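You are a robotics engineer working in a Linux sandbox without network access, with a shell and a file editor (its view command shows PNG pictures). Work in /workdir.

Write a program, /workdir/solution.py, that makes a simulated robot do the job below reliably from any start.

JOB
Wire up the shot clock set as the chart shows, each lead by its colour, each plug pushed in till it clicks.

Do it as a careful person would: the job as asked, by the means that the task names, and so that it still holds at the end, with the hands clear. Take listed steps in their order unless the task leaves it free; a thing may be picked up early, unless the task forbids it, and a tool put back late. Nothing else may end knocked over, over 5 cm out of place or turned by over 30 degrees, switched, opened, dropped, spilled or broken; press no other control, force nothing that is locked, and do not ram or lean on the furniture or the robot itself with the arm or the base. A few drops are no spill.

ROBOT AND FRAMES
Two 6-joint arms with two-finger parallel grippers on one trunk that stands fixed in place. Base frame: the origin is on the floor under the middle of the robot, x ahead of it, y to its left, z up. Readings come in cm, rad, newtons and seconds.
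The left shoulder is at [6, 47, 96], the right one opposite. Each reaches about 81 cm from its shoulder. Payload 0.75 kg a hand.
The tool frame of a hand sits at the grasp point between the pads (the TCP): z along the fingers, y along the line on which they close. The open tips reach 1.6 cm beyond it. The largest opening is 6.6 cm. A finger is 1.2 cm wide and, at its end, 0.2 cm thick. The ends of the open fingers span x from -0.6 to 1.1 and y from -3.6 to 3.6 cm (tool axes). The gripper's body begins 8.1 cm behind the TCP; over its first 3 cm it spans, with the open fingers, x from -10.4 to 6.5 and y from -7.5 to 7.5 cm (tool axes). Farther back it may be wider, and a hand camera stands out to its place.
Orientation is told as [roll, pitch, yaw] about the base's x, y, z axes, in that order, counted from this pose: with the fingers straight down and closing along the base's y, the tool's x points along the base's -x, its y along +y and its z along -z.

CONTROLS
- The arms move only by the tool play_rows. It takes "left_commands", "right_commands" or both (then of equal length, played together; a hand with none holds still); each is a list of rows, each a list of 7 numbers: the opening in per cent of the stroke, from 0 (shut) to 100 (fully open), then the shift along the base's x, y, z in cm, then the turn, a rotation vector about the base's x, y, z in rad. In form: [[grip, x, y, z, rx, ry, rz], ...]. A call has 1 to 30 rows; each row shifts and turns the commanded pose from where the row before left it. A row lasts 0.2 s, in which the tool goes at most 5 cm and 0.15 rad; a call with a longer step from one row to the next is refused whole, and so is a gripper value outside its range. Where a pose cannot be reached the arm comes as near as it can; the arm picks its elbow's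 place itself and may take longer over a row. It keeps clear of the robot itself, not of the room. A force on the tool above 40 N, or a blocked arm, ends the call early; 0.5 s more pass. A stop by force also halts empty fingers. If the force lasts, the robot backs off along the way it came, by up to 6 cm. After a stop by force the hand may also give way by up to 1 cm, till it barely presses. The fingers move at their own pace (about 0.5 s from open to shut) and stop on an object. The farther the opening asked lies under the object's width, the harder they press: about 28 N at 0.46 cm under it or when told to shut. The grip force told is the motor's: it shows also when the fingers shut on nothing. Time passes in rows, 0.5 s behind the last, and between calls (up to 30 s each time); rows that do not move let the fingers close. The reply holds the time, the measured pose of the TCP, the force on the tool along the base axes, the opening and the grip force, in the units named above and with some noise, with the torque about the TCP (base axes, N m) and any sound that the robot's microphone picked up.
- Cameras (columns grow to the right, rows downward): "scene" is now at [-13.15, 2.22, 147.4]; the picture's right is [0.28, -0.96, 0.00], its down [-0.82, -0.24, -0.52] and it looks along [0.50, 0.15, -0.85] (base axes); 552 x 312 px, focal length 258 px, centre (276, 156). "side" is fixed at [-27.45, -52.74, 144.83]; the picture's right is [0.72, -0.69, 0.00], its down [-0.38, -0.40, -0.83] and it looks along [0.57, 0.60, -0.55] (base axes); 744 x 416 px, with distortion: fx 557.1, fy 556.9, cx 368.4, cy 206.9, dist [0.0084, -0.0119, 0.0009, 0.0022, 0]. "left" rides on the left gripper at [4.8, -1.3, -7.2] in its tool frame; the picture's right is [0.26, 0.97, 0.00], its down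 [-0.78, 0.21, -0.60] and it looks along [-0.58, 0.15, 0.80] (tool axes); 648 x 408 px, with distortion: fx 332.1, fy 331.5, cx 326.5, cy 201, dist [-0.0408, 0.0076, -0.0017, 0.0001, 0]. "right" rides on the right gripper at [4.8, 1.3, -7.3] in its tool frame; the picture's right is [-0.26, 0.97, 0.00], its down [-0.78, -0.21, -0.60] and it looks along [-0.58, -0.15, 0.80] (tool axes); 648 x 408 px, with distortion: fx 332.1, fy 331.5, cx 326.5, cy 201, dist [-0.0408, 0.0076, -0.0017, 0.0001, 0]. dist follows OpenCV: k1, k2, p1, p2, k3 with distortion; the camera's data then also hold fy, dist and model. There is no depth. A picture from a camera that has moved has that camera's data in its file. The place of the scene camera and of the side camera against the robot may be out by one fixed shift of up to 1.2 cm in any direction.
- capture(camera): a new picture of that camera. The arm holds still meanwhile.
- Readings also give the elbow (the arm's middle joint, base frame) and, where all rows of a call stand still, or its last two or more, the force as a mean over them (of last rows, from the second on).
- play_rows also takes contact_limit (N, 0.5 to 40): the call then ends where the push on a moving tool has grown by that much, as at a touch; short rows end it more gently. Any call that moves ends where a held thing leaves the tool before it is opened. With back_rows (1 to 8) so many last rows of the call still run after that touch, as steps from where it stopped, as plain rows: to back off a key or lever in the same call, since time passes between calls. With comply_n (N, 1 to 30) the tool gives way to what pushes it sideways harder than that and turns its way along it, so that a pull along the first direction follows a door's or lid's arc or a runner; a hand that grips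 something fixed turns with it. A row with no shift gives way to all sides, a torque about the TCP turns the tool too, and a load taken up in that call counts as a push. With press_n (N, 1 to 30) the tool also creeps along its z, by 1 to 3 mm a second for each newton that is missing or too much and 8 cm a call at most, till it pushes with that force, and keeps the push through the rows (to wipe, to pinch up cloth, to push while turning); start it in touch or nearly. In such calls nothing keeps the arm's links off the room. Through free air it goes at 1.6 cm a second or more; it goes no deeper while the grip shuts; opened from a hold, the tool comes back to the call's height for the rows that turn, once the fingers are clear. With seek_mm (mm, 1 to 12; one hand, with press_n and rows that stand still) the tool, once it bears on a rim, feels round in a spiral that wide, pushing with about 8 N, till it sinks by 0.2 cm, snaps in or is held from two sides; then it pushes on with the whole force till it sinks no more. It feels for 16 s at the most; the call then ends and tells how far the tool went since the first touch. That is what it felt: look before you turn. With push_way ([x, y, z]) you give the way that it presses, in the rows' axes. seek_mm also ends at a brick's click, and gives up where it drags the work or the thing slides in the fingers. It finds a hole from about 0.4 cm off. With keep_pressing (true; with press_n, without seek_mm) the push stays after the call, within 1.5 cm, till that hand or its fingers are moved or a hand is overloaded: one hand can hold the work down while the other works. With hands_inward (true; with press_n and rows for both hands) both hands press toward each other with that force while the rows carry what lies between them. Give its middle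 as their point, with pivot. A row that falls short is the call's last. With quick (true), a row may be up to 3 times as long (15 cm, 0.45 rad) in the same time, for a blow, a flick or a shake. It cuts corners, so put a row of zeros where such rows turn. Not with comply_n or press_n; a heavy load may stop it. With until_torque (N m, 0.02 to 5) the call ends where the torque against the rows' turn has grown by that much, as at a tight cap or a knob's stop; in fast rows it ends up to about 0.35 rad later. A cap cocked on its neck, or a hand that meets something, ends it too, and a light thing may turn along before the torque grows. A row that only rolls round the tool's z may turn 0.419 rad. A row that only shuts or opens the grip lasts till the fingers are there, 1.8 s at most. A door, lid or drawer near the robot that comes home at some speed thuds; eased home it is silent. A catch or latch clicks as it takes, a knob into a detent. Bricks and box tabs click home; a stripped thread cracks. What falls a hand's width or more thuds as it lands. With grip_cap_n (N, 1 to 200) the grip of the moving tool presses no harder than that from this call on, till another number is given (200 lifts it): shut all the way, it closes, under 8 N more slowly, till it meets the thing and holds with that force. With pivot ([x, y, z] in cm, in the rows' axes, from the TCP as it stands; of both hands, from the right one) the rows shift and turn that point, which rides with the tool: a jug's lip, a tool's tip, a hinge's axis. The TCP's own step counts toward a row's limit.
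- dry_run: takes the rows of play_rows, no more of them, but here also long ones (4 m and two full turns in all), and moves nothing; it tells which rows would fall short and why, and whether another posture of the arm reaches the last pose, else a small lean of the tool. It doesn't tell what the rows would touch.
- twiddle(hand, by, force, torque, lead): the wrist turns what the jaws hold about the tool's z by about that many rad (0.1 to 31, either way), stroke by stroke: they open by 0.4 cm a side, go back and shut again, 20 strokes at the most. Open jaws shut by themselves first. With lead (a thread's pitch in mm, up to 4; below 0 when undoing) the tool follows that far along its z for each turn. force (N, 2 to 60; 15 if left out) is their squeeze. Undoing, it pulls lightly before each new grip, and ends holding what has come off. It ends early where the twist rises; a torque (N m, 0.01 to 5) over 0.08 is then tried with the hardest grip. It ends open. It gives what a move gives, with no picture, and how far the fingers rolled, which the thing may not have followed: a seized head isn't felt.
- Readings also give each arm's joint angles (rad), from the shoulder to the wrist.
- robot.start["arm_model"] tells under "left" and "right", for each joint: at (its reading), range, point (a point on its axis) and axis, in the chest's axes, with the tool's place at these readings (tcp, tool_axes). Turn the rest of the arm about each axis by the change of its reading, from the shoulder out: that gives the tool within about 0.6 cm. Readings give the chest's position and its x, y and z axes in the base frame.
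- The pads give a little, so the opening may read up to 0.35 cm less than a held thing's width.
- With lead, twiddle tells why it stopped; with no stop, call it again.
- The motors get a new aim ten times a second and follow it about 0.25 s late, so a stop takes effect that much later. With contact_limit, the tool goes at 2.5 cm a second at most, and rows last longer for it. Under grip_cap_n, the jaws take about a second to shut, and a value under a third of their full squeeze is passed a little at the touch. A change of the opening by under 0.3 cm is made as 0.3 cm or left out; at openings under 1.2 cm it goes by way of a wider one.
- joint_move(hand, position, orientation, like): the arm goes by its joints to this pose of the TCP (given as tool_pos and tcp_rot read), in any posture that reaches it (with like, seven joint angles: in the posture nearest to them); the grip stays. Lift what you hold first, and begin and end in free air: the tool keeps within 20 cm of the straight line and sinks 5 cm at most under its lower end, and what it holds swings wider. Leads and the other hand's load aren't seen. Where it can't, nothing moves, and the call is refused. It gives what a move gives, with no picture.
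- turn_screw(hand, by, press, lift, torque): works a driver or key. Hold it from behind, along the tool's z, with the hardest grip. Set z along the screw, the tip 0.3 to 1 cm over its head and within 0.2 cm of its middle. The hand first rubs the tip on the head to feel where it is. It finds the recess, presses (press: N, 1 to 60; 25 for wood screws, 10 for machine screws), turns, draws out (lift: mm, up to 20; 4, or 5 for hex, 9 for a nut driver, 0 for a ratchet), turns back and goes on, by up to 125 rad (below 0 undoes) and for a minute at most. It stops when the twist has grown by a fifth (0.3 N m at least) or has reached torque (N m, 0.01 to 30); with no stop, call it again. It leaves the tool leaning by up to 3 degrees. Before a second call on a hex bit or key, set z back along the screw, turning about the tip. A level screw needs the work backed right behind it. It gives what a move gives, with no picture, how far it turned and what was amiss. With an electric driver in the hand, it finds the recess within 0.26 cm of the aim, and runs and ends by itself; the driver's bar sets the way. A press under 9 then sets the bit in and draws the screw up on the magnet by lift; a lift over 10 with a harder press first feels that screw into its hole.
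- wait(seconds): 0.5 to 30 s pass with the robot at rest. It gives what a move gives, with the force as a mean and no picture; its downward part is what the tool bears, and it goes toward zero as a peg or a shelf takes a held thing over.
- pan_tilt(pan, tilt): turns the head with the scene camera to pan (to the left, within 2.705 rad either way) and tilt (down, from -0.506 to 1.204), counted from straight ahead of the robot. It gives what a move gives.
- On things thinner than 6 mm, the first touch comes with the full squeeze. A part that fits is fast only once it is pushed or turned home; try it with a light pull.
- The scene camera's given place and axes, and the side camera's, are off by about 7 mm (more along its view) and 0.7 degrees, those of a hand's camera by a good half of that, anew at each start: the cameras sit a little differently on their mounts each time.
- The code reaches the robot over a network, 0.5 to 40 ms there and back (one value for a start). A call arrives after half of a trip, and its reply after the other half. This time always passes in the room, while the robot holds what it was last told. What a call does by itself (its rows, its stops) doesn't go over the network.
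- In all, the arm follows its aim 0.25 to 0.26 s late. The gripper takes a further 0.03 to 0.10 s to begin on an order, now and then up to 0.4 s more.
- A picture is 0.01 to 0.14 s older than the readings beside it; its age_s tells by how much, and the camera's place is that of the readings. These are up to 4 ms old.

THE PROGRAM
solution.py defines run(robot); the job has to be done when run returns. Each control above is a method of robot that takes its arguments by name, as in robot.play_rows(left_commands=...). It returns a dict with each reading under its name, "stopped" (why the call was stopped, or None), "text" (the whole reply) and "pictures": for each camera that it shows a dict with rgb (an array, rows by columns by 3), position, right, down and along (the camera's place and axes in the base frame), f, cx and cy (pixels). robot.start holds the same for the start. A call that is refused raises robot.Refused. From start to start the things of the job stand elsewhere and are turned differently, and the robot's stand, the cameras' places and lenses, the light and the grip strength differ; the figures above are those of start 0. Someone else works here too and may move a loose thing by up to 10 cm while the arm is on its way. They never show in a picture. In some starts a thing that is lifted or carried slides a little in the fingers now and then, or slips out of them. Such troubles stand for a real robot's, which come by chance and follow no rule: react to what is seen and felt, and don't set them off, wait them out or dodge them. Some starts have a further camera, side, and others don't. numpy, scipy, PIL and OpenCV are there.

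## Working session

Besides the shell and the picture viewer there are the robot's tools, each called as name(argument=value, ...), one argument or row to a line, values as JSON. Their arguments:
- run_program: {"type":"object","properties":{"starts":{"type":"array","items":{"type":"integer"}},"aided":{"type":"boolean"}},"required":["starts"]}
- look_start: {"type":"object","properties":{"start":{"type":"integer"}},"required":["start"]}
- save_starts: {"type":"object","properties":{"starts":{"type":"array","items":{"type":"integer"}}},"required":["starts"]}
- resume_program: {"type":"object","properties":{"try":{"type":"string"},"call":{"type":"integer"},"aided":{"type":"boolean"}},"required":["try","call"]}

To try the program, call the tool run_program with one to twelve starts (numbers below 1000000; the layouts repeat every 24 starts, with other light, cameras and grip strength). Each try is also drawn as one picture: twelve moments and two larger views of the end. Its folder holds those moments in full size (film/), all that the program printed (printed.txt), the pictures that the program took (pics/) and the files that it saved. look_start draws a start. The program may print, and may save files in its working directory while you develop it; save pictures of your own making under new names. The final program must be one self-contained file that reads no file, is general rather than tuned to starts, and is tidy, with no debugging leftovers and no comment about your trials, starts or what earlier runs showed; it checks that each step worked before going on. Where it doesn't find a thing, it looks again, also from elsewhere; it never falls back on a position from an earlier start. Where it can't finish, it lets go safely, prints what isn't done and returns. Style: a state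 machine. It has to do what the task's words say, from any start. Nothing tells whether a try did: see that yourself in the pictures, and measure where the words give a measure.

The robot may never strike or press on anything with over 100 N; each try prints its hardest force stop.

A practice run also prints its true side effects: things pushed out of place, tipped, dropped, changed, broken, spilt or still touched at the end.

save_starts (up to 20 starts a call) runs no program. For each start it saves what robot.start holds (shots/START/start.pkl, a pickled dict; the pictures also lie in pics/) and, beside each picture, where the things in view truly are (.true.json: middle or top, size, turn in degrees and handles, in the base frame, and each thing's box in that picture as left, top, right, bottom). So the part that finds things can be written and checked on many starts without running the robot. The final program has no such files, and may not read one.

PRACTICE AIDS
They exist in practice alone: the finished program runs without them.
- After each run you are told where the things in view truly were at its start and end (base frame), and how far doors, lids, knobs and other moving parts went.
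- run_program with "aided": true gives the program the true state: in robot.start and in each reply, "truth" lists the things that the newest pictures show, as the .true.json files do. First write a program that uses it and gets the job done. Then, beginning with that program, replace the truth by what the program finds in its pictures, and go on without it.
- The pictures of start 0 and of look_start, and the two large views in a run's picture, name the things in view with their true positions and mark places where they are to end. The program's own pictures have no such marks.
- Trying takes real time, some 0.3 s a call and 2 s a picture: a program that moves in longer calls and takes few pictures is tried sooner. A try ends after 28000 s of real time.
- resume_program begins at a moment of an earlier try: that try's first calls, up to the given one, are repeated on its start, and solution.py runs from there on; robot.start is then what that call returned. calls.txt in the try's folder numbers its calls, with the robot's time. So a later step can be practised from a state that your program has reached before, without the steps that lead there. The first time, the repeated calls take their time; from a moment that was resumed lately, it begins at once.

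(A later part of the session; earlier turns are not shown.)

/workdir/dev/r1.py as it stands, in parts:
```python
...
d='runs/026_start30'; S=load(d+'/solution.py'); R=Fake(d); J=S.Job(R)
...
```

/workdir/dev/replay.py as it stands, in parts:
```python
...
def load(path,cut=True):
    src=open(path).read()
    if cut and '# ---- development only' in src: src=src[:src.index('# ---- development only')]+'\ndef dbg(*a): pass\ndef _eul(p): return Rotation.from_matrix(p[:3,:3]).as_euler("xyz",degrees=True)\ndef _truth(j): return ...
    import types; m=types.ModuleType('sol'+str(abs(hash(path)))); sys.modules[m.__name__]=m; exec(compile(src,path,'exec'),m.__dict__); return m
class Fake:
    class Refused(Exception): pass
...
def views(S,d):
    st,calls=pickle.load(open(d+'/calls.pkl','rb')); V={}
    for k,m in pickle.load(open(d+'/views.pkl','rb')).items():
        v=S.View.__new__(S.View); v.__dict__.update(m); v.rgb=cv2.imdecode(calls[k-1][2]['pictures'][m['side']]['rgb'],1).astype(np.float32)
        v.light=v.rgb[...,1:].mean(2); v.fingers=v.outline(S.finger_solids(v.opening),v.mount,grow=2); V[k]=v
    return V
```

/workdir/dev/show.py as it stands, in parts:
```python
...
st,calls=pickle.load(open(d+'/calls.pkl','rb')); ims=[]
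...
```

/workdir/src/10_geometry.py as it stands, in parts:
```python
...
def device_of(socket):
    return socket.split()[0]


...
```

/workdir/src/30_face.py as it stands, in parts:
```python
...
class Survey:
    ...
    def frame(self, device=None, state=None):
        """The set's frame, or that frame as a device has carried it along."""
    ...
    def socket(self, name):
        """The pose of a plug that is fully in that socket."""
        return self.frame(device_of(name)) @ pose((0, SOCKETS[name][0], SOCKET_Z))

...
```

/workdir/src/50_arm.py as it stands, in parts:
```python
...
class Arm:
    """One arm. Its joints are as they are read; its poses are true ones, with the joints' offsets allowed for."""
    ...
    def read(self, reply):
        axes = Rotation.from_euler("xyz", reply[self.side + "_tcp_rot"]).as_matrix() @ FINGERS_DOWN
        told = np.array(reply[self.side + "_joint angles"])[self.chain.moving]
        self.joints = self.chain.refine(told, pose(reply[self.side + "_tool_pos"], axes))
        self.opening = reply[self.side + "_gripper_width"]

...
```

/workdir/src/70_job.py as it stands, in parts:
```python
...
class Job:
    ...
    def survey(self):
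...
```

```bash
cd /workdir && cat src/40_plug.py src/50_arm.py
```

```text
# ---------------------------------------------------------------------------- plugs in the picture

def ramp(values, zero, one):
    return np.clip((values - zero) / (one - zero), 0, 1)


def colour_score(rgb, colour):
    """About 1 where a pixel has a lead's colour, about 0 on wood and on dark things."""
    red, green, blue = np.moveaxis(cv2.GaussianBlur(rgb, (0, 0), 0.7), -1, 0)
    if colour == "red":
        return ramp((red - np.maximum(green, blue)) / (red + 12), 0.28, 0.48)
    if colour == "blue":
        return ramp((blue - red) / (blue + 15), 0.16, 0.38)
    if colour == "yellow":
        return ramp((np.minimum(green, red) - blue) / (green + 10), 0.41, 0.6) * ramp(green / (red + 1), 0.55, 0.7)
    least, most = np.minimum(np.minimum(red, green), blue), np.maximum(np.maximum(red, green), blue)
    return ramp(least / max(np.percentile(green, 97), 100), 0.45, 0.75) * ramp((most - least) / (most + 10), 0.33, 0.2)


def lathe(profile, sides):
    angles = (np.arange(sides) + 0.5) * 2 * np.pi / sides
    return np.array([(x, radius * np.cos(a), radius * np.sin(a)) for x, radius in profile for a in angles])


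PARTS = {"pin": lathe(PIN, 16), "barrel": lathe(BARREL, 8), "boot": lathe(BOOT, 12), "cable": lathe(CABLE, 12)}
# Places in a plug's picture, as (weight of its colour, weight of darkness, places along it, places across it).
PROBES = [(1.0, 0.0, np.linspace(-2.2, -0.25, 5), (-0.5, 0, 0.5)),
          (-0.4, 0.0, (-2.5, -1.5, -0.5), (-1.15, 1.15)),
          (-0.5, 0.0, (1.2, 1.7, 2.2, 2.7), (0,)),
          (-0.3, 0.4, (-3.25, -3.45, -3.65), (-0.15, 0.15)),
          (0.3, 0.0, (-4.3, -4.7), (0,))]
RESTS = [(0.7, 0), (1.7, 0), (1.6, 18), (1.1, -12)]  # how a plug may lie: the height of its middle, and its pitch
BOOT_MIDDLE = (-3.5, 0, 0)
LYING_SPREAD = np.array([0.5, 0.5, 0.4, 0.4, 0.09, 0.15])
HELD_SPREAD = np.array([0.25, 0.06, 0.25, 0.4, 0.1, 0.03])
PLUGGED_SPREAD = np.array([0.3, 0.05, 0.03, 0.4, 0.03, 0.03])
SLIPS = np.array([pose((x - 2, 0, z), heading(0, pitch)) @ pose((2, 0, 0))
                  for x, z, pitch in product(np.arange(-12, 13) / 10, np.arange(-10, 11) / 10, range(-24, 25, 4))])
DEPTHS = np.array([pose((x, 0, 0)) for x in np.arange(-2.5, 0.4, 0.05)])


class Sight:
    """A view made ready for finding plugs of one colour; camera is its pose in the frame of the plugs."""

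    def __init__(self, view, camera, colour, hidden):
        self.view, self.camera, self.hidden = view, camera, hidden.astype(np.uint8)
        self.colour = colour_score(view.rgb, colour)
        self.dark = ramp(cv2.GaussianBlur(view.rgb.max(2), (0, 0), 0.7), 90, 20)
        self.plain = cv2.GaussianBlur(np.sqrt(view.rgb + 4), (0, 0), 0.7) / 2

    def project(self, points):
        return self.view.project(points, self.camera)

    def shows(self, pixels):
        return self.view.holds(pixels) & (sample(self.hidden, pixels) == 0)

    def contour(self, plug):
        """The outline of each part of a plug, as its points, their pixels and the outward normals there."""
        eye, covered, result = apply(inverse(plug), self.camera[:3, 3])[0], [], {}
        for name in sorted(PARTS, key=lambda name: max(PARTS[name][:, 0].min() - eye, eye - PARTS[name][:, 0].max())):
            corners = PARTS[name]
            flat = self.project(apply(plug, corners)).astype(np.float32)
            order = cv2.convexHull(flat, returnPoints=False)[:, 0]
            points, normals = [], []
            for a, b in zip(order, np.roll(order, -1)):
                count = max(1, round(np.linalg.norm(flat[b] - flat[a]) / 2))
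                points += [corners[a] + (corners[b] - corners[a]) * (i + 0.5) / count for i in range(count)]
                normals += [unit(flat[b] - flat[a])[::-1] * (1, -1)] * count
            points, normals = np.array(points), np.array(normals)
            pixels = self.project(apply(plug, points))
            outer = points[:, 0] > CABLE[0][0] - 0.01
            outer &= [all(cv2.pointPolygonTest(hull, pixel, True) < -1.5 for hull in covered) for pixel in map(tuple, pixels)]
            if outer.any():
                result[name] = points[outer], pixels[outer], normals[outer]
            covered.append(flat[order])
        return result

    def likeness(self, origins, axes):
        """How well the colours suit a plug at each origin that points along its axis."""
        scores = np.dstack([self.colour, self.dark]) * (1 - self.hidden[..., None])
        sides = unit(np.cross(axes, origins - self.camera[:3, 3]))
        merit = 0
        for *weights, alongs, acrosses in PROBES:
            along, across = np.array(list(product(alongs, acrosses))).T[..., None]
            points = origins[:, None] + along * axes[:, None] + across * sides[:, None]
            pixels = self.project(points)
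            merit = merit + (sample(scores, pixels) * self.view.holds(pixels)[..., None]).mean(1) @ weights
        return merit

    def boot(self, plug):
        """How clearly the black boot shows behind the barrel."""
        pixels = self.project(apply(plug, [(x, 0, 0) for x in np.linspace(-3.9, -3.2, 8)]))[None]
        return np.sort(sample(self.dark * (1 - self.colour), pixels) * self.shows(pixels))[0, -3:].mean()

    def sharpness(self, guess, plugs):
        """How much of the outline lies on edges, for each of many poses near the guess."""
        points, _, normals = (np.vstack(column)[::2] for column in zip(*self.contour(guess).values()))
        pixels = self.project(apply(plugs, points))
        change = sample(self.plain, pixels + 2 * normals) - sample(self.plain, pixels - 2 * normals)
        shown = self.shows(pixels)
        return (np.tanh(np.linalg.norm(change, axis=2)) * shown).sum(1) / (shown.sum(1) + 5)


def fit_plug(sights, guess, spread, rough=True):
    """Fits the plug's outline to the sights. spread tells how far off the guess may be, in its own axes.

    Gives the pose, and the share of the outline behind the pin that was found there.
    """
    def placed(step):
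        return guess @ pose(step[:3], turn(step[3:] * (0, 1, 1)) @ turn(step[3:] * (1, 0, 0)))

    step = np.zeros(6)
    for reach in (8, 5, 3, 2, 2) if rough else (3, 3, 2, 2):
        pairs = []
        for sight in sights:
            images = {"barrel": sight.colour, "boot": 2 * sight.dark} if reach > 3 else dict.fromkeys(PARTS, sight.plain)
            for name, (points, pixels, normals) in sight.contour(placed(step)).items():
                shown = sight.shows(pixels[None])[0]
                if name in images and shown.any():
                    edges, found = find_edges(images[name], pixels[shown], normals[shown], reach, 0.2)
                    pairs.append((name, sight, points[shown], normals[shown], edges, found))

        def misses(trial, without=None):
            frame = placed(trial)
            return np.concatenate([[]] + [((sight.project(apply(frame, points)) - edges) * normals).sum(1)[found]
                                          for name, sight, points, normals, edges, found in pairs if name != without])

        step = least_squares(lambda trial: np.r_[soften(misses(trial) * 4 / reach, 1.0) / 2, trial / spread], step).x
    expected = sum(len(points) for name, _, points, *_ in pairs if name != "pin")
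    return placed(step), np.sum(np.abs(misses(step, "pin")) < 1) / max(expected, 20)


def is_near(plug, other, distance):
    """Whether both ends of two barrels are that near each other."""
    ends = [(0, 0, 0), (-3, 0, 0)]
    return np.abs(apply(inverse(plug) @ other, ends) - ends).max() < distance


def find_lying(sight):
    """The poses of the plugs that lie on the table."""
    view = sight.view
    gloss = 2 * round(0.25 * view.focal[0] / (view.pose[2, 3] - TABLE_Z)) + 1  # a barrel's bright stripe is filled in
    sight.colour = cv2.morphologyEx(sight.colour, cv2.MORPH_CLOSE, cv2.getStructuringElement(cv2.MORPH_ELLIPSE, (gloss, gloss)))
    thickness = cv2.distanceTransform((sight.colour > 0.5) & (1 - sight.hidden), cv2.DIST_L2, 5)
    rows, columns = np.nonzero(thickness > 2.5)
    if not len(rows):
        return []
    pixels = np.c_[columns, rows]
    places = view.at_height(pixels, BOARD_Z)
    depth = (places - view.pose[:3, 3]) @ view.pose[:3, 2]
    radius = thickness[rows, columns] * depth / view.focal[0]
    thick = np.flatnonzero((radius > 0.4) & (radius < 1.5) & (depth < 50))
    chosen = thick[np.unique(np.round(5 * places[thick]), axis=0, return_index=True)[1][:3000]]
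    if not len(chosen):
        return []
    places, middles = places[chosen], [view.at_height(pixels[chosen], TABLE_Z + height) for height, _ in RESTS]
    ways = np.array([[heading(yaw, pitch) for yaw in range(0, 360, 8)] for _, pitch in RESTS])
    merit = np.array([[sight.likeness(points + 1.5 * axis, axis[None]) for axis in axes]
                      for points, axes in zip(middles, ways[..., 0])])
    plugs = []
    while merit.max() > 0.85:
        _, way, place = np.unravel_index(merit.argmax(), merit.shape)
        here = (np.abs((places - places[place]) @ ways[0, way]) < (2.2, 1.0, 9)).all(1)
        plug, least = None, 0.6
        for rest, (_, pitch) in enumerate(RESTS):
            local = merit[rest] * here
            way, place = np.unravel_index(local.argmax(), local.shape)
            if local.max() > 0.85 and least < 0.9:
                fit, share = fit_plug([sight], pose(middles[rest][place], ways[rest, way]) @ pose((1.5, 0, 0)), LYING_SPREAD)
                dbg('      cand', round(local.max(), 2), rest, round(share, 2), fit[:3, 3], _eul(fit))
                if share > least + 0.1 * (pitch != 0):
                    plug, least = fit, share + 0.02
        if plug is not None and all(np.linalg.norm(apply(inverse(other) @ plug, BOOT_MIDDLE) - BOOT_MIDDLE) > 0.9 for other in plugs):
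            plugs.append(plug)
        merit[..., here] = 0
    return plugs


def find_near(sight, guess, steps, spread):
    """The pose of a plug that is at the guess or about one of the steps from it, or None."""
    plugs = guess @ steps
    likeness = sight.likeness(plugs[:, :3, 3], plugs[:, :3, 0])
    merit = sight.sharpness(guess, plugs) + 0.25 * likeness
    ends = apply(steps, [(2, 0, 0), (-4, 0, 0)])
    best, best_share = fit_plug([sight], guess, spread, rough=False)
    best_share += 0.05
    dbg('      near', round(likeness.max(), 2), apply(inverse(guess), best[:3, 3]), round(best_share, 2))
    for _ in range(8):
        index = merit.argmax()
        plug, share = fit_plug([sight], plugs[index], spread, rough=False)
        if share > best_share:
            dbg('        or', round(merit[index], 2), apply(inverse(guess), plug[:3, 3]), round(share, 2))
            best, best_share = plug, share
        merit[np.abs(ends - ends[index]).max((1, 2)) < 0.25] = 0
    return best if likeness.max() > 0.3 and best_share > 0.55 else None
# ---------------------------------------------------------------------------- the arms

class Setback(Exception):
    """A step did not work."""


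class Hindrance(Setback):
    """Something held an arm back."""


class Chain:
    """The kinematics of an arm with a base turn, a shoulder, an elbow and a ball wrist. Takes many poses at once."""

    def __init__(self, model, chest):
        self.moving = [i for i, axis in enumerate(model["axis"]) if np.any(axis)]
        self.given, self.limits, points, axes = (np.array(model[key])[self.moving] for key in ("at", "range", "point", "axis"))
        self.points, self.axes = points + chest, unit(axes)
        self.twists = np.array([pose(np.cross(point, axis), cross_matrix(axis)) for point, axis in zip(self.points, self.axes)])
        self.twists[:, 3] = 0
        self.tool = pose(np.add(model["tcp"], chest), Rotation.from_matrix(np.transpose(model["tool_axes"])).as_matrix())

    def links(self, joints):
        """How each link has moved from where the model gives it."""
        angles = (joints - self.given)[..., None, None]
        moves = np.eye(4) + np.sin(angles) * self.twists + (1 - np.cos(angles)) * (self.twists @ self.twists)
        for i in range(1, 6):
            moves[..., i, :, :] = moves[..., i - 1, :, :] @ moves[..., i, :, :]
        return moves

    def forward(self, joints):
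        return self.links(joints)[..., 5, :, :] @ self.tool

    def jacobian(self, joints):
        """The tool's pose, and its step per rad of each joint."""
        links = self.links(joints)
        tool = links[..., 5, :, :] @ self.tool
        axes = (links[..., :3, :3] @ self.axes[..., None])[..., 0]
        points = (links[..., :3, :3] @ self.points[..., None])[..., 0] + links[..., :3, 3]
        return tool, np.swapaxes(np.concatenate([np.cross(axes, tool[..., None, :3, 3] - points), axes], -1), -1, -2)

    def posture(self, goals):
        """The joints for a tool pose, with the elbow up and the wrist bent forward. Out of reach, the arm is straight."""
        shoulder, elbow, wrist = self.points[[1, 2, 4]]
        ahead = np.cross(self.axes[1], (0, 0, 1))
        upper, fore = (complex(limb @ ahead, limb[2]) for limb in (elbow - shoulder, wrist - elbow))
        span = (goals @ np.r_[apply(inverse(self.tool), wrist), 1])[..., :3] - shoulder
        level = span[..., 0] + 1j * span[..., 1]
        target = np.abs(level) + 1j * span[..., 2]
        bend = np.arccos(np.clip((np.abs(target) ** 2 - abs(upper) ** 2 - abs(fore) ** 2) / abs(2 * upper * fore), -1, 1))
        joints = np.zeros(span.shape[:-1] + (6,))
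        joints[..., 0] = self.given[0] + self.axes[0, 2] * np.angle(level / complex(*ahead[:2]))
        joints[..., 1] = self.given[1] + np.angle(upper * (abs(upper) + abs(fore) * np.exp(-1j * bend)) / target)
        joints[..., 2] = self.given[2] + bend - np.angle(upper / fore)
        straight, jacobian = self.jacobian(joints)
        roll, pitch = jacobian[..., 3:, 3], jacobian[..., 3:, 4]
        basis = np.stack([roll, pitch, np.cross(roll, pitch)], -2)
        rest = basis @ goals[..., :3, :3] @ np.swapaxes(basis @ straight[..., :3, :3], -1, -2)
        joints[..., 3] = np.arctan2(rest[..., 1, 0], -rest[..., 2, 0])
        joints[..., 4] = np.arccos(rest[..., 0, 0].clip(-1, 1))
        joints[..., 5] = np.arctan2(rest[..., 0, 1], rest[..., 0, 2])
        return joints

    def refine(self, joints, goal):
        """The joints close to the given ones that bring the tool exactly to the goal."""
        weights = np.repeat([1.0, 20.0], 3)
        for _ in range(4):
            tool, jacobian = self.jacobian(joints)
            jacobian = jacobian * weights[:, None]
            joints = joints + np.linalg.solve(jacobian.T @ jacobian + 0.1 * np.eye(6), jacobian.T @ (difference(goal, tool) * weights))
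        return joints

    def sweep(self, start, end):
        """A path on which the wrist's joints turn evenly and the others keep the tool on a straight line if they can."""
        places = self.forward(np.array([start, end]))[:, :3, 3]
        count = 2 + int(max(np.linalg.norm(places[1] - places[0]) / 2.5, np.abs(end - start).max() / 0.1))
        even, line = np.linspace(start, end, count), np.linspace(*places, count)
        path = even.copy()
        for _ in range(6):
            tools, jacobians = self.jacobian(path)
            misses = line - tools[:, :3, 3]
            path[:, :3] += (np.linalg.pinv(jacobians[:, :3, :3]) @ misses[..., None])[..., 0].clip(-0.2, 0.2)
        return path if np.abs(misses).max() < 0.05 and path[:, 2].min() > min(0.5, even[:, 2].min() - 0.05) else even


class Arm:
    """One arm. Its joints are as they are read; its poses are true ones, with the joints' offsets allowed for."""

    STROKE = 6.6
    FRICTION = np.radians([0.14, 0.6, 0.43, 0.2, 0.2, 0.2])  # how far each joint trails its aim
    STIFFNESS = np.array([5800, 26500, 26000, 7000, 18000, 6000])  # N cm per rad
    EASE = np.radians([20, 20, 25, 35, 16, 25])  # within this of its bounds, a joint counts as strained

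    def __init__(self, robot, side, survey):
        self.robot, self.side, self.survey = robot, side, survey
        self.chain = Chain(robot.start["arm_model"][side], np.array(robot.start["chest position"]))
        self.bounds = self.chain.limits + np.radians([7, -7])
        self.bounds[2], self.bounds[4, 0] = np.radians([25, 158]), np.radians(11)
        self.read(robot.start)
        self.aim = self.joints  # the joints of the commanded pose
        self.wanted = self.joints  # the joints that the last move was to reach
        self.lean = np.zeros(6)  # which way each joint went last, from -1 to 1
        self.bias = np.zeros(6)  # how far the aim must lead for a joint without friction
        self.grip = 100.0
        self.clicked = False
        self.nominal_mount = inverse(self.chain.forward(self.joints)) @ View(robot.start["pictures"][side]).pose
        self.mount = self.nominal_mount

    def read(self, reply):
        axes = Rotation.from_euler("xyz", reply[self.side + "_tcp_rot"]).as_matrix() @ FINGERS_DOWN
        told = np.array(reply[self.side + "_joint angles"])[self.chain.moving]
        self.joints = self.chain.refine(told, pose(reply[self.side + "_tool_pos"], axes))
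        self.opening = reply[self.side + "_gripper_width"]

    @property
    def offsets(self):
        return self.survey.state[self.survey.JOINTS[self.side]]

    @property
    def tool(self):
        return self.place(self.joints)

    def place(self, joints):
        return self.chain.forward(joints + self.offsets)

    def posture(self, tools):
        return self.chain.posture(tools) - self.offsets

    def strain(self, joints):
        """0 for an easy posture, more near a limit or a straight elbow or wrist, infinite when too near."""
        room = np.minimum(joints - self.bounds[:, 0], self.bounds[:, 1] - joints)
        return np.where(room.min(-1) > 0, np.square(ramp(room, self.EASE, 0)).sum(-1), np.inf)

    def look(self):
        view = View(self.robot.capture(camera=self.side)["pictures"][self.side])
        self.joints = view.joints = self.chain.refine(self.joints, view.pose @ inverse(self.nominal_mount))
        view.pose = self.tool @ self.mount
        fingers = finger_solids(self.opening)
        view.fingers = view.outline(fingers, self.mount, grow=2)
        view.near_finger = view.outline([fingers[int(self.mount[1, 3] > 0)]], self.mount, grow=2)
        return view

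    def play(self, steps):
        reply = self.robot.play_rows(**{self.side + "_commands": [[self.grip, *map(float, step)] for step in steps]})
        self.read(reply)
        self.clicked |= any(sound in str(reply.get("heard")) for sound in ("snap", "click"))
        if reply["stopped"]:
            self.aim = self.wanted = self.joints
            raise Hindrance(f"the {self.side} arm was stopped: {reply['stopped']}")

    def set_opening(self, opening):
        self.grip = float(np.clip(100 * opening / self.STROKE, 0, 100))
        self.play(np.zeros((2, 6)))

    def steer(self, aims, pace):
        """Takes the commanded pose through the poses of these joints, by at most pace in a row."""
        steps, poses = [], self.chain.forward(np.array([self.aim, *aims]))
        for here, there in zip(poses, poses[1:]):
            step = difference(there, here)
            count = int(np.ceil(max(np.linalg.norm(step[:3]) / pace, np.linalg.norm(step[3:]) / 0.14, 1e-6)))
            steps += [step / count] * count
        steps.append(np.zeros(6))
        for first in range(0, len(steps), 30):
            self.play(steps[first:first + 30])
        self.aim = aims[-1]

    def give(self, joints, force):
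        """How far the joints' aims must lead for the tool to push with a force."""
        return np.asarray(force, float) @ self.chain.jacobian(joints + self.offsets)[1][..., :3, :] / self.STIFFNESS

    def drive(self, path, pace, force=(0, 0, 0)):
        """Goes along a path of joints, with the aims leading for friction and for a push."""
        leans = np.tanh(np.diff(path, axis=0) / 0.001)
        aims = []
        for i, lean in enumerate(leans):
            reverses = bool(np.any(force)) and (i == 0 or np.abs(lean - leans[i - 1]).max() > 1.5)
            aims += [joints + self.FRICTION * lean for joints in path[i if reverses else i + 1:i + 2]]
        self.wanted, self.lean = path[-1], leans[-1]
        self.steer(aims + self.bias + self.give(np.array(aims), force), pace)

    def follow(self, path, pace=3.0, gain=0.4):
        """Goes along a path through free air, checks that it got there, and learns from what it missed."""
        self.drive(path, pace)
        miss = difference(self.place(self.wanted), self.tool)
        dbg('    follow', self.side, len(path), np.degrees(self.joints).round(), 'miss', miss[:3], np.degrees(self.wanted - self.joints))
        if np.linalg.norm(miss[:3]) > 1.5 or np.linalg.norm(miss[3:]) > 0.08:
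            self.aim, self.wanted = self.joints + self.bias + self.FRICTION * self.lean, self.joints
            raise Hindrance(f"the {self.side} arm fell short")
        self.bias += gain * np.clip(self.wanted - self.joints, -0.015, 0.015)

    def reach(self, tool):
        """The joints for a pose close by."""
        joints = self.posture(tool)
        if joints[2] < 0.3 or joints[4] < 0.07 or np.abs(joints - self.joints).max() > 1.5:
            raise Setback(f"the {self.side} arm cannot go on from its posture")
        return joints

    def glide(self, tool, pace=2.0):
        self.follow(self.chain.sweep(self.joints, self.reach(tool)), pace)

    def creep(self, tool, gain=0.7):
        """A short step that goes on from the last one and makes good what that one missed."""
        joints = self.reach(tool)
        lean = np.where(np.abs(joints - self.joints) > 0.002, np.sign(joints - self.joints), self.lean)
        lead = self.aim - self.wanted + gain * (self.wanted - self.joints).clip(-0.02, 0.02)
        lead += 0.6 * self.FRICTION * (lean - self.lean)
        self.wanted, self.lean = joints, lean
        self.steer([joints + lead], 0.6)
        dbg('    creep', self.side, difference(tool, self.tool)[:3], np.degrees(self.wanted - self.joints))

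    def relax(self):
        """Stays where it is, without pushing."""
        self.wanted, self.lean = self.joints, np.zeros(6)
        self.steer([self.joints + self.bias], 1.0)
```

```bash
cd /workdir && cat src/60_room.py; cat dev/replay.py dev/show.py dev/tr.sh dev/ed.py; ls runs | tail -15; du -sh runs; df -h /workdir | tail -1
```

```text
# ---------------------------------------------------------------------------- planning

FIXTURES = [((-60, -200, 0), (200, 200, TABLE_Z - 0.8)),  # the table; fingertips may brush it
            ((-60, -70, 0), (17, 70, 84)),  # the robot's deck
            ((-60, 66, 0), (200, 200, 200))]  # the wall at the left
HAND_BODY = [((-2, -7.5, -10.3), (3.3, 7.5, -8)), ((4, -2.8, -9.4), (6.6, 2.8, -7.3)),
             ((-11.5, -2.7, -14.4), (-4, 2.7, -10.2)), ((-3.8, -3.5, -23.5), (3.5, 3.5, -10.3))]
PINCH = np.array([0.305, 0.0, 1.2])  # where a plug's axis is to pass between the pads
BUTTON_Z = 77.2
TWIST = 12  # degrees to each side
STAGING_COST = 4.0  # of laying a plug down and taking it again


def hand_points(opening, hold):
    """Points on the hand and on the plug that it holds, and the room that each of them needs."""
    points = [point for low, high in HAND_BODY
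              for point in product(*(np.linspace(a, b, 2 + int((b - a) / 3.5)) for a, b in zip(low, high)))]
    for z in (1.6, 0.6, -0.5, -2, -3.5, -5, -7):
        flare = min((1.6 - z) / 6.6, 1)
        points += product((-0.2 - 2.7 * flare, 0.3, 0.8 + 2.1 * flare),
                          [side * (opening / 2 + out) for side in (-1, 1) for out in (0, 0.17 + 2.55 * flare)], [z])
    points = np.array(points)
    needs = np.clip(0.15 + 0.07 * (1.6 - points[:, 2]), 0, 0.8)
    if hold is None:
        return points, needs
    plug = apply(hold, [(x, 0, 0) for x in range(-4, 4)])
    return np.vstack([points, plug]), np.r_[needs, np.full(len(plug), PLUG_RADIUS)]


def grip_pose(tilt, roll=0.0, yaw=0.0, along=-1.9):
    """The tool's pose in the frame of the plug that it grips."""
    return pose((along, 0, 0), heading(yaw, 0, roll)) @ pose(axes=hand_axes(0, tilt)) @ pose(-PINCH)


def backed(tools, distance):
    return tools @ pose((0, 0, -distance))


def upright(plug):
    """The plug's pose, turned about its axis till its y lies in the plane of the frame's x and y."""
    return pose(plug[:3, 3], heading(yaw_of(plug), -np.degrees(np.arcsin(plug[2, 0]))))


def squared(hold):
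    """A held plug's pose in the tool frame, turned about its axis till its y is the way the fingers close."""
    axis = hold[:3, 0]
    across = unit(np.array([0, 1, 0]) - axis * axis[1])
    return pose(hold[:3, 3], np.c_[axis, across, np.cross(axis, across)])


def plugging(socket, hold, depth, roll, offset=(0, 0)):
    """The tool's pose for the held plug's tip to be that deep in a socket."""
    return socket @ pose((depth - PIN_LENGTH, *offset), heading(0, 0, roll)) @ inverse(squared(hold))


TILTS = {30: 0.0, 40: 0.6, 15: 1.2, 0: 2.0}  # of the fingers against the plug: cost
STYLES = np.array(list(product(TILTS, (0, -12, 12, -24, 24), (0, -12, 12, -24, 24),
                               (-1.9, -1.5, -2.3, -1.1), (3.0, 2.3, 1.8))))  # tilt, roll, yaw, along, opening
GRIPS = np.array([grip_pose(*style[:4]) for style in STYLES])


def kinship(style):
    """How much each style of grip is like this one."""
    return np.exp(-np.square((STYLES - STYLES[style]) / (40, 20, 20, 0.6, 1.2)).sum(1))


@dataclass
class Grasp:
    cost: float
    arm: Arm
    plug: np.ndarray
    style: int
    direct: bool  # whether this arm can plug it in with this grip

    @property
    def tool(self):
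        return upright(self.plug) @ GRIPS[self.style]


class Planner:
    """Knows what stands and lies about, and chooses ways, views and grips."""

    def __init__(self, survey):
        self.survey = survey
        self.plugged = set()  # the sockets that have a plug, home or not
        self.button = None
        self.overviews = deque(maxlen=8)

    def solids(self, spare=None):
        """The boxes of the set with its plugs, each as (frame, low corner, high corner)."""
        if not self.survey.placed:
            return []
        return [(self.survey.frame(), *BOARD), (self.survey.frame(), *CHART),
                *((self.survey.frame(device), *box) for device, box in DEVICES.items()),
                *((self.survey.socket(name), (-5, -0.75, -0.9), (0, 0.75, 0.75)) for name in self.plugged - {spare})]

    def clearance(self, tools, opening, hold=None, spare=None):
        """The room that the hand has to spare at each pose; spare is a socket whose plug does not count."""
        points, needs = hand_points(opening, hold)
        boxes = self.solids(spare) + [(np.eye(4), *box) for box in FIXTURES]
        if self.button is not None:
            boxes.append((pose(self.button), (-1.5, -1.5, -3), (1.5, 1.5, 0.3)))
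        result = np.inf
        for frame, low, high in boxes:
            local = apply(inverse(frame) @ tools, points)
            gaps = np.maximum(low - local, local - high)
            distances = np.linalg.norm(gaps.clip(0), axis=-1) + gaps.max(-1).clip(None, 0)
            result = np.minimum(result, (distances - needs).min(-1))
        return result

    def route(self, arm, goal, hold=None):
        """A clear path from the arm's joints to those of the goal."""
        opening = max(arm.opening, arm.grip * arm.STROKE / 100)
        ends = arm.place(np.array([arm.joints, goal]))
        enough = min(1.5, self.clearance(ends, opening, hold).min())
        best, best_cost = None, np.inf
        for height, back in ((0, 0), *product((83, 89, 96), (0, 5))):
            raised = ends.copy()
            raised[:, 0, 3] -= back
            raised[:, 2, 3] = np.maximum(ends[:, 2, 3], height)
            stops = [arm.joints, *(via for via, moved in zip(arm.posture(raised), np.any(raised != ends, (1, 2)))
                                   if moved and arm.strain(via) < np.inf), goal]
            path = np.vstack([arm.joints, *(arm.chain.sweep(a, b)[1:] for a, b in zip(stops, stops[1:]))])
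            room = self.clearance(arm.place(path), opening, hold).min()
            cost = len(path) + 40 * max(enough - room, 0)
            if room > min(0, enough - 0.1) and cost < best_cost:
                best, best_cost = path, cost
        if best is None:
            raise Setback(f"the {arm.side} arm has no clear way")
        return best

    def lowering(self, arm, hold):
        """The path straight down on which a held plug gets as near the table as there is room."""
        tools = np.array([shifted(arm.tool, (0, 0, -drop)) for drop in np.arange(0, 30, 0.5)])
        path = arm.posture(tools)
        free = (self.clearance(tools, 3.0, hold) > 0.9) & (arm.strain(path) < np.inf) & (np.abs(path - arm.joints).max(1) < 1)
        return np.vstack([arm.joints, arm.joints, path[1:np.argmin(free)]])

    def vantage(self, arm, point, distance, yaw, tilt):
        """The cost and the joints of an easy pose that sees the point between the open fingertips, about that way."""
        eye = arm.mount[:3, 3]
        aimed = eye + distance * unit(FINGERTIP - eye)
        changes = np.array(list(product(range(-45, 46, 15), range(-30, 31, 10), range(-30, 31, 15))))
        tools = np.array([pose(point, heading(yaw + more_yaw, 0, roll) @ hand_axes(0, tilt + more_tilt))
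                          for more_yaw, more_tilt, roll in changes]) @ pose(-aimed)
        joints = arm.posture(tools)
        costs = np.square(changes / (30, 17, 20)).sum(1) + 2 * arm.strain(joints) + 0.3 * np.abs(joints[:, 3])
        costs[self.clearance(tools, arm.STROKE) < 1.5] = np.inf
        return costs.min(), joints[costs.argmin()]

    def note(self, view):
        """Takes in a view of the table: what it hides, where the table is not bare, and where the button is."""
        view.hidden = view.fingers | view.outline([apply(frame, box_corners(low, high))
                                                   for frame, low, high in self.solids()[2:]], grow=3)
        red, _, blue = np.moveaxis(cv2.GaussianBlur(view.rgb, (0, 0), 1), -1, 0)
        wood = ramp((red - blue) / (red + 10), 0.12, 0.25)
        view.clutter = np.max([0.6 * (1 - wood), *(colour_score(view.rgb, colour) for colour in set(WIRING.values()))], 0)
        button = colour_score(view.rgb, "red") * ~view.hidden
        ring = np.array([heading(angle)[:, 0] for angle in range(0, 360, 20)])
        for middle in view.at_height(cv2.connectedComponentsWithStats((button > 0.5).astype(np.uint8))[3], BUTTON_Z)[1:]:
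            if sample(button, view.project([middle + 0.55 * ring])).mean() > 0.8 > 4 * sample(wood, view.project([middle + 1.4 * ring])).mean():
                self.button = middle
                dbg('      button', middle)

    def clutter(self, points, views):
        """From 0 where the table is bare to 1, by the last of the views that shows each point."""
        result = np.full(points.shape[:-1], 0.25)
        for view in views:
            pixels = view.project(points)
            shown = view.holds(pixels) & (sample(view.hidden.astype(np.uint8), pixels) == 0)
            result = np.where(shown, sample(view.clutter, pixels), result)
        return result

    def twist(self, arm, socket, hold):
        """The cost and the middle of the easiest range of rolls in which the arm can push a plug home."""
        rolls, frame = np.arange(-48, 49, 3), self.survey.socket(socket)
        tools = np.array([[plugging(frame, hold, depth, roll) for depth in (-5, -1, PIN_LENGTH + 0.3)] for roll in rolls])
        joints = arm.posture(tools)
        room = self.clearance(backed(tools, 0.3), 1.4, spare=socket).min(1)
        costs = arm.strain(joints).max(1) + np.where(room > 0, 0.5 * ramp(room, 0.5, 0), np.inf)
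        half = TWIST // 3 + 1
        windows = [slice(i - half, i + half + 1) for i in range(half, len(rolls) - half)]
        return min((1.5 * costs[window].max() + (rolls[window].mean() / 30) ** 2
                    + 0.3 * np.ptp(joints[window], axis=(0, 1)).max() ** 2, rolls[window].mean()) for window in windows)

    def grasp(self, arm, plug, view, plugging_costs, penalties):
        """The best way for the arm to grip a lying plug, given the costs by arm and tilt, and a penalty for each style."""
        tilt, roll, yaw, along, opening = STYLES.T
        tools = upright(plug) @ GRIPS
        joints = arm.posture(np.array([tools, backed(tools, 7)]))
        slack = (opening - 2 * PLUG_RADIUS / np.cos(np.radians(yaw)) - np.abs(np.tan(np.radians(yaw)))) / 2
        directly = np.array([plugging_costs[arm, each] for each in tilt])
        staged = min(plugging_costs.values()) + STAGING_COST + 0.02 * np.abs(tilt - 30)
        costs = (np.minimum(directly, staged) + 1.5 * arm.strain(joints).max(0) + 0.3 * np.ptp(joints, axis=0).max(1) ** 2
                 + 0.2 * np.abs(joints[0, :, 3]) + 1.2 * (roll / 24) ** 2 + 1.5 * (yaw / 24) ** 2
                 + 0.8 * np.abs(along - STYLES[0, 3]) + 2 * ramp(slack, 0.8, 0) ** 2 + penalties)
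        costs[slack < 0.1] = np.inf
        itself = view.outline([apply(plug, part) for part in PARTS.values()], grow=2).astype(np.uint8)
        around = apply(upright(plug), [list(product(range(-4, 2), (-2.5, -1.8, 1.8, 2.5), [-0.7]))])
        ground = np.percentile(self.clutter(around, [view]), 25)
        for width in np.unique(opening):
            some = opening == width
            landing = apply(tools[some], [(x, side * y, PINCH[2]) for x in (-0.4, 0.05, 0.55, 1.0) for side in (-1, 1)
                                          for y in np.linspace(0.85, width / 2 + 0.35, 5)])
            landing[..., 2] = plug[2, 3] - 0.2
            clutter = (self.clutter(landing, [view]) - ground).clip(0) * (sample(itself, view.project(landing)) == 0)
            costs[some] += 16 * (width / 2 - 0.5) * clutter.mean(1)
        for style in np.argsort(costs)[:np.isfinite(costs).sum()]:
            if self.clearance(np.array([tools[style], backed(tools[style], 4)]), opening[style]).min() > 0:
                return Grasp(costs[style], arm, plug, style, directly[style] <= staged[style])
        return Grasp(np.inf, arm, plug, 0, False)

    def spot(self, giver, hold, taker, next_hold, socket):
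        """The giver's tool pose that lays the held plug on bare table, where the taker has an easy grip."""
        mouth = self.survey.socket(socket)[:3, 3]
        plugs = np.array([pose((mouth[0] - back, mouth[1] + aside, TABLE_Z + PLUG_RADIUS), axes)
                          for axes in map(heading, range(-60, 61, 20))
                          for back, aside in product(np.arange(7, 27, 1.5), np.arange(-42, 43, 1.5))])
        rolls = np.array([0, -12, 12])
        turns = np.array([pose(axes=heading(0, 0, roll)) for roll in rolls])
        giving, taking = (plugs[:, None] @ turns @ inverse(squared(held)) for held in (hold, next_hold))
        given, taken = (1.5 * arm.strain(arm.posture(tools)) + 0.5 * (rolls / 12) ** 2
                        for arm, tools in ((giver, giving), (taker, taking)))
        ground = self.clutter(apply(plugs, list(product(np.arange(-5, 3.6, 0.5), np.arange(-2.5, 2.6, 0.5), [-0.4]))), self.overviews)
        costs = (given.min(1) + 2 * taken.min(1) + 15 * ground.mean(1) + (1 - plugs[:, 0, 0])
                 + 0.06 * np.linalg.norm(plugs[:, :3, 3] - mouth + (10, 0, 0), axis=1))
        order = np.argsort(costs)[:np.isfinite(costs).sum()]
        for first in range(0, len(order), 100):
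            some = order[first:first + 100]
            gives, takes = giving[some, given[some].argmin(1)], taking[some, taken[some].argmin(1)]
            room = self.clearance(np.array([gives, takes, backed(gives, 7), backed(takes, 7)]), 3.0).min(0)
            strain = giver.strain(giver.posture(backed(gives, 7))) + taker.strain(taker.posture(backed(takes, 7)))
            for index in np.flatnonzero((room > 0.3) & (strain < np.inf)):
                dbg('      spot', plugs[some[index], :3, 3], round(yaw_of(plugs[some[index]])), round(costs[some[index]], 2), round(ground[some[index]].mean(), 2))
                return gives[index]
        raise Setback("there is no place to lay the plug down")


import pickle,sys,importlib.util,numpy as np,cv2,os
sys.path.insert(0,'/workdir')
np.set_printoptions(precision=2,suppress=True,linewidth=220)
def load(path,cut=True):
    src=open(path).read()
    if cut and '# ---- development only' in src: src=src[:src.index('# ---- development only')]+'\ndef dbg(*a): pass\ndef _eul(p): return Rotation.from_matrix(p[:3,:3]).as_euler("xyz",degrees=True)\ndef _truth(j): return ""\n'
    import types; m=types.ModuleType('sol'+str(abs(hash(path)))); sys.modules[m.__name__]=m; exec(compile(src,path,'exec'),m.__dict__); return m
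class Fake:
    class Refused(Exception): pass
    def __init__(s,d): s.start,s.calls=pickle.load(open(d+'/calls.pkl','rb')); s.i=0
    def __getattr__(s,n):
        def f(**k):
            m,kk,e=s.calls[s.i]; s.i+=1; assert m==n,(s.i,m,n)
            e=dict(e)
            if 'pictures' in e: e['pictures']={c:{**p,'rgb':cv2.imdecode(p['rgb'],1)} for c,p in e['pictures'].items()}
            return e
        return f
def overlay(S,view,camera,img=None,sc=4,col=(0,255,0),hid=None):
    c=S.Sight(view,camera,'red',view.fingers if hid is None else hid).contour(np.eye(4)); allp=np.vstack([v[1] for v in c.values()]+[view.project([[0,0,0]],camera)])
    mid=((allp.min(0)+allp.max(0))/2).round().astype(int); h=max(45,int(np.ptp(allp,axis=0).max()/2+12)); sc=360/(2*h)
    M=np.array([[-sc,0,180+sc*mid[0]],[0,-sc,180+sc*mid[1]]])
    im=cv2.warpAffine(view.rgb[...,::-1].astype(np.uint8),M,(360,360),flags=cv2.INTER_CUBIC)
    for p in allp[:-1]: cv2.circle(im,tuple((16*(M@[*p,1])).round().astype(int)),12,col,-1,cv2.LINE_AA,4)
    return im
def sheet(ims,cols,out='/workdir/dev/a.png'):
    ims=list(ims)
    while len(ims)%cols: ims.append(ims[0]*0)
    cv2.imwrite(out,np.vstack([np.hstack(ims[j:j+cols]) for j in range(0,len(ims),cols)]))
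def views(S,d):
    st,calls=pickle.load(open(d+'/calls.pkl','rb')); V={}
    for k,m in pickle.load(open(d+'/views.pkl','rb')).items():
        v=S.View.__new__(S.View); v.__dict__.update(m); v.rgb=cv2.imdecode(calls[k-1][2]['pictures'][m['side']]['rgb'],1).astype(np.float32)
        v.light=v.rgb[...,1:].mean(2); v.fingers=v.outline(S.finger_solids(v.opening),v.mount,grow=2); V[k]=v
    return V
import sys,pickle,cv2,numpy as np
# usage: show.py rundir cols scale [x0,y0,x1,y1] call numbers or ranges a-b (all captures in it)
d,cols,sc=sys.argv[1],int(sys.argv[2]),float(sys.argv[3]); a=sys.argv[4:]; box=None
if ',' in a[0]: box=list(map(int,a.pop(0).split(',')))
st,calls=pickle.load(open(d+'/calls.pkl','rb')); ims=[]
for t in a:
    lo,hi=(map(int,t.split('-')) if '-' in t else (int(t),int(t)))
    for k in range(lo,min(hi,len(calls))+1):
        if calls[k-1][0]!='capture': continue
        for c,p in calls[k-1][2]['pictures'].items():
            im=cv2.imdecode(p['rgb'],1)[...,::-1]
            if c in('left','right'): im=im[::-1,::-1]
            im=cv2.resize(np.ascontiguousarray(im),(648,408))
            if box: im=im[box[1]:box[3],box[0]:box[2]]
            im=cv2.resize(im,None,fx=sc,fy=sc,interpolation=cv2.INTER_CUBIC if sc>1 else cv2.INTER_AREA)
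            cv2.putText(im,'%d %s'%(k,c),(5,15),0,0.5,(0,255,255),1); ims.append(im)
while len(ims)%cols: ims.append(ims[0]*0)
cv2.imwrite('/workdir/dev/a.png',np.vstack([np.hstack(ims[j:j+cols]) for j in range(0,len(ims),cols)]))
#!/bin/sh
# usage: tr.sh rundir from to [extra filter]
awk -v a=$2 -v b=$3 '{n=substr($1,2)+0; if (n>=a && n<=b) print}' runs/$1/log.txt | grep -v -E "${4:-follow|creep|near|  or |cand|labels|stroke|  tip|options|button|takers}" | cut -c1-${5:-170}
def edit(p,*pairs):
    p='/workdir/src/'+p; s=open(p).read()
    for a,b in pairs:
        assert s.count(a)==1,(p,a,s.count(a))
        s=s.replace(a,b)
    open(p,'w').write(s)
def swap(p,start,end,new):
    p='/workdir/src/'+p; s=open(p).read(); assert s.count(start)==1,(start,s.count(start)); a=s.index(start); b=s.index(end,a+1)
    open(p,'w').write(s[:a]+new+s[b:])
026_start26
026_start29
026_start30
027_start48
027_start51
027_start52
027_start55
027_start56
027_start57
027_start58
027_start59
027_start60
027_start61
027_start62
027_start63
2.4G	runs
/dev/vda        252G  4.2G   78G   6% /
```

```bash
cd /workdir && cat > dev/debug.py <<'EOF'


# ---- development only
import pickle as _pk, time as _tm, resource as _rs
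np.set_printoptions(precision=2, suppress=True, linewidth=200)
_LOG = open('log.txt', 'w'); _OUT = open('calls.stream', 'wb')
_N = [0]; _TRUTH = []; _T0 = _tm.time()
def _truth(job):
    dev = {'horn': 'game horn', 'clock': 'shot clock', 'console': 'game console', 'arrow': 'possession arrow'}[device_of(job.socket)]
    m = job.calibration.socket(job.socket)[:3, 3]
    return ' '.join('%s%s/%s' % (t['name'][:6], t['centre'], t.get('yaw') if 'plug' not in t['name'] else t.get('tilt')) for t in _TRUTH if dev[-5:] in t['name'] or (t['name'] == job.colour + ' plug' and np.linalg.norm(t['centre'] - m) < 7))
def dbg(*a): print('#%d' % _N[0], *a, file=_LOG, flush=True)
def _eul(p): return Rotation.from_matrix(p[:3, :3]).as_euler('xyz', degrees=True)
def _put(*a): _pk.dump(a, _OUT); _OUT.flush()
def _stream(path):
    f = open(path, 'rb')
    while True:
        try: yield _pk.load(f)
        except Exception: return
class _Spy:
    def __init__(s, r):
        s.r = r; s.start = r.start; s.Refused = r.Refused; s.upto = 0
        if 'RESUME' in globals():
            g = _stream('/workdir/runs/%s/calls.stream' % RESUME[0]); s.start = next(g)[1]; s.old = (x[1] for x in g if x[0] == 'call'); s.upto = RESUME[1]
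        _put('start', s.start)
    def __getattr__(s, n):
        def f(**k):
            _N[0] += 1
            if _N[0] <= s.upto:
                c = next(s.old); assert c[0] == n, (_N[0], c[0], n); _put('call', c); e = dict(c[2])
                if 'refused' in e: raise s.Refused(e['refused'])
                e['pictures'] = {c: {**p, 'rgb': cv2.imdecode(p['rgb'], 1)} for c, p in e['pictures'].items()}
                return e
            try: d = getattr(s.r, n)(**k)
            except s.Refused as x:
                _put('call', (n, k, {'refused': str(x)})); dbg('REFUSED', n, x); raise
            e = dict(d)
            if 'pictures' in e: e['pictures'] = {c: {**p, 'rgb': cv2.imencode('.png', np.ascontiguousarray(p['rgb']))[1]} for c, p in e['pictures'].items()}
            _put('call', (n, k, e))
            if d.get('truth'): _TRUTH[:] = d['truth']
            if d.get('heard'): dbg('HEARD', d['heard'])
            if d.get('stopped'): dbg('STOPPED', d['stopped'])
            if _N[0] % 100 == 0: dbg('MEM', _rs.getrusage(0).ru_maxrss // 1024, 'real', round(_tm.time() - _T0), 'cpu', round(_tm.process_time()), 'sim', d.get('time_s'))
            return d
        return f
_look = Arm.look
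def _spy_look(a):
    v = _look(a)
    _put('view', _N[0], dict({n: x for n, x in v.__dict__.items() if n in ('pose', 'focal', 'centre', 'dist', 'size', 'joints')}, mount=a.mount, opening=a.opening, frame=a.survey.frame(), side=a.side))
    return v
Arm.look = _spy_look
_run = run
def run(robot):
    try: _run(_Spy(robot))
    except Exception:
        import traceback; dbg(traceback.format_exc()); raise
    finally:
        dbg('END real', round(_tm.time() - _T0), 'cpu', round(_tm.process_time()), 'MEM', _rs.getrusage(0).ru_maxrss // 1024)
EOF
python3 - <<'EOF'
s=open('/workdir/dev/replay.py').read()
s=s.replace("class Fake:","""def read(d):
    if os.path.exists(d+'/calls.pkl'): return (*pickle.load(open(d+'/calls.pkl','rb')),pickle.load(open(d+'/views.pkl','rb')) if os.path.exists(d+'/views.pkl') else {})
    f=open(d+'/calls.stream','rb'); st=pickle.load(f)[1]; calls=[]; V={}
    while True:
        try: x=pickle.load(f)
        except Exception: return st,calls,V
        if x[0]=='call': calls.append(x[1])
        else: V[x[1]]=x[2]
class Fake:""")
s=s.replace("s.start,s.calls=pickle.load(open(d+'/calls.pkl','rb')); s.i=0","s.start,s.calls,_=read(d); s.i=0")
s=s.replace("""    st,calls=pickle.load(open(d+'/calls.pkl','rb')); V={}
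    for k,m in pickle.load(open(d+'/views.pkl','rb')).items():
""","""    st,calls,M=read(d); V={}
    for k,m in M.items():
        if only is not None and k not in only: continue
""").replace("def views(S,d):","def views(S,d,only=None):")
open('/workdir/dev/replay.py','w').write(s)
s=open('/workdir/dev/show.py').read()
s=s.replace("st,calls=pickle.load(open(d+'/calls.pkl','rb')); ims=[]","from replay import read\nst,calls,_=read(d); ims=[]")
open('/workdir/dev/show.py','w').write(s)
EOF
ls runs/027_start58 runs/027_start48; cat dev/r1.py; for r in 51 55 56 57 58 61 62 63; do echo == $r; grep -E "SETBACK|END|STOPPED" runs/027_start$r/log.txt | cut -c1-150 | head -12; tail -1 runs/027_start$r/log.txt | cut -c1-100; grep -c "HEARD" runs/027_start$r/log.txt; done
```

```text
runs/027_start48:
calls.pkl
calls.txt
film
film.png
log.txt
pics
printed.txt
solution.py
views.pkl

runs/027_start58:
calls.txt
film
film.png
log.txt
pics
printed.txt
solution.py
import sys; sys.path.insert(0,'dev')
from replay import *
d='runs/026_start30'; S=load(d+'/solution.py'); R=Fake(d); J=S.Job(R)
orig=S.Planner.spot
def spot(self,giver,hold,taker,nh,socket):
    try: return orig(self,giver,hold,taker,nh,socket)
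    except S.Setback:
        tb=sys.exc_info()[2].tb_next.tb_frame.f_locals
        for index in np.argsort(tb['costs'])[[0,1,2,50,100,200,399]]:
            tool=tb['giving'][index,tb['given'][index].argmin()]; tk=tb['taking'][index]
            lifted=np.array([S.backed(tool,7),S.backed(tk[tb['taken'][index].argmin()],7)])
            print(tb['plugs'][index,:3,3],tb['costs'][index],giver.strain(giver.posture(lifted[0])),self.clearance(np.array([tool,*lifted,*tk]),3.0))
        print(self.button); sys.exit()
S.Planner.spot=spot; S._truth=lambda j:''; S._eul=lambda p:0
J.run()
== 51
#147     stroke 4.8 (12, -12, 12)
1
== 55
#316       cand 1.64 0 0.85 [21.19 36.64 74.06] [ 1.31  1.05 85.52]
4
== 56
#149       tip [ 2.54 -0.06 -0.02] yellow[48.2, -27.2, 77.6]/90 posses[54.0, -27.1, 79.8]/-89.0
1
== 57
#152       near 1.58 [-0.07  0.03  0.01] 0.92
1
== 58
#352 SETBACK no yellow plug is found that can be gripped
#421 SETBACK no yellow plug is found that can be gripped
#490 SETBACK no yellow plug is found that can be gripped
#559 SETBACK no yellow plug is found that can be gripped
#608       tip [ 2.29 -0.03 -0.07] blue p[55.0, 12.3, 77.6]/91 shot c[61.0, 16.6, 80.8]/-92.0 shot c
3
== 61
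#158 SETBACK something is in the way of the fingers
#177 SETBACK something is in the way of the fingers
#195 SETBACK something is in the way of the fingers
#206     follow left 3 [ 41.  29. 114. -13.  67. 145.] miss [ 0.18 -0.11 -0.22] [-0.14 -0.13  0.31  
1
== 62
#318 SETBACK something is in the way of the fingers
#322 SCOUT clock INPUT left
4
== 63
#327     follow left 4 [ 61.  41.  84. -38.  51.  90.] miss [ 0.06 -0.18  0.4 ] [-0.05 -0.47  0.02  
3
```

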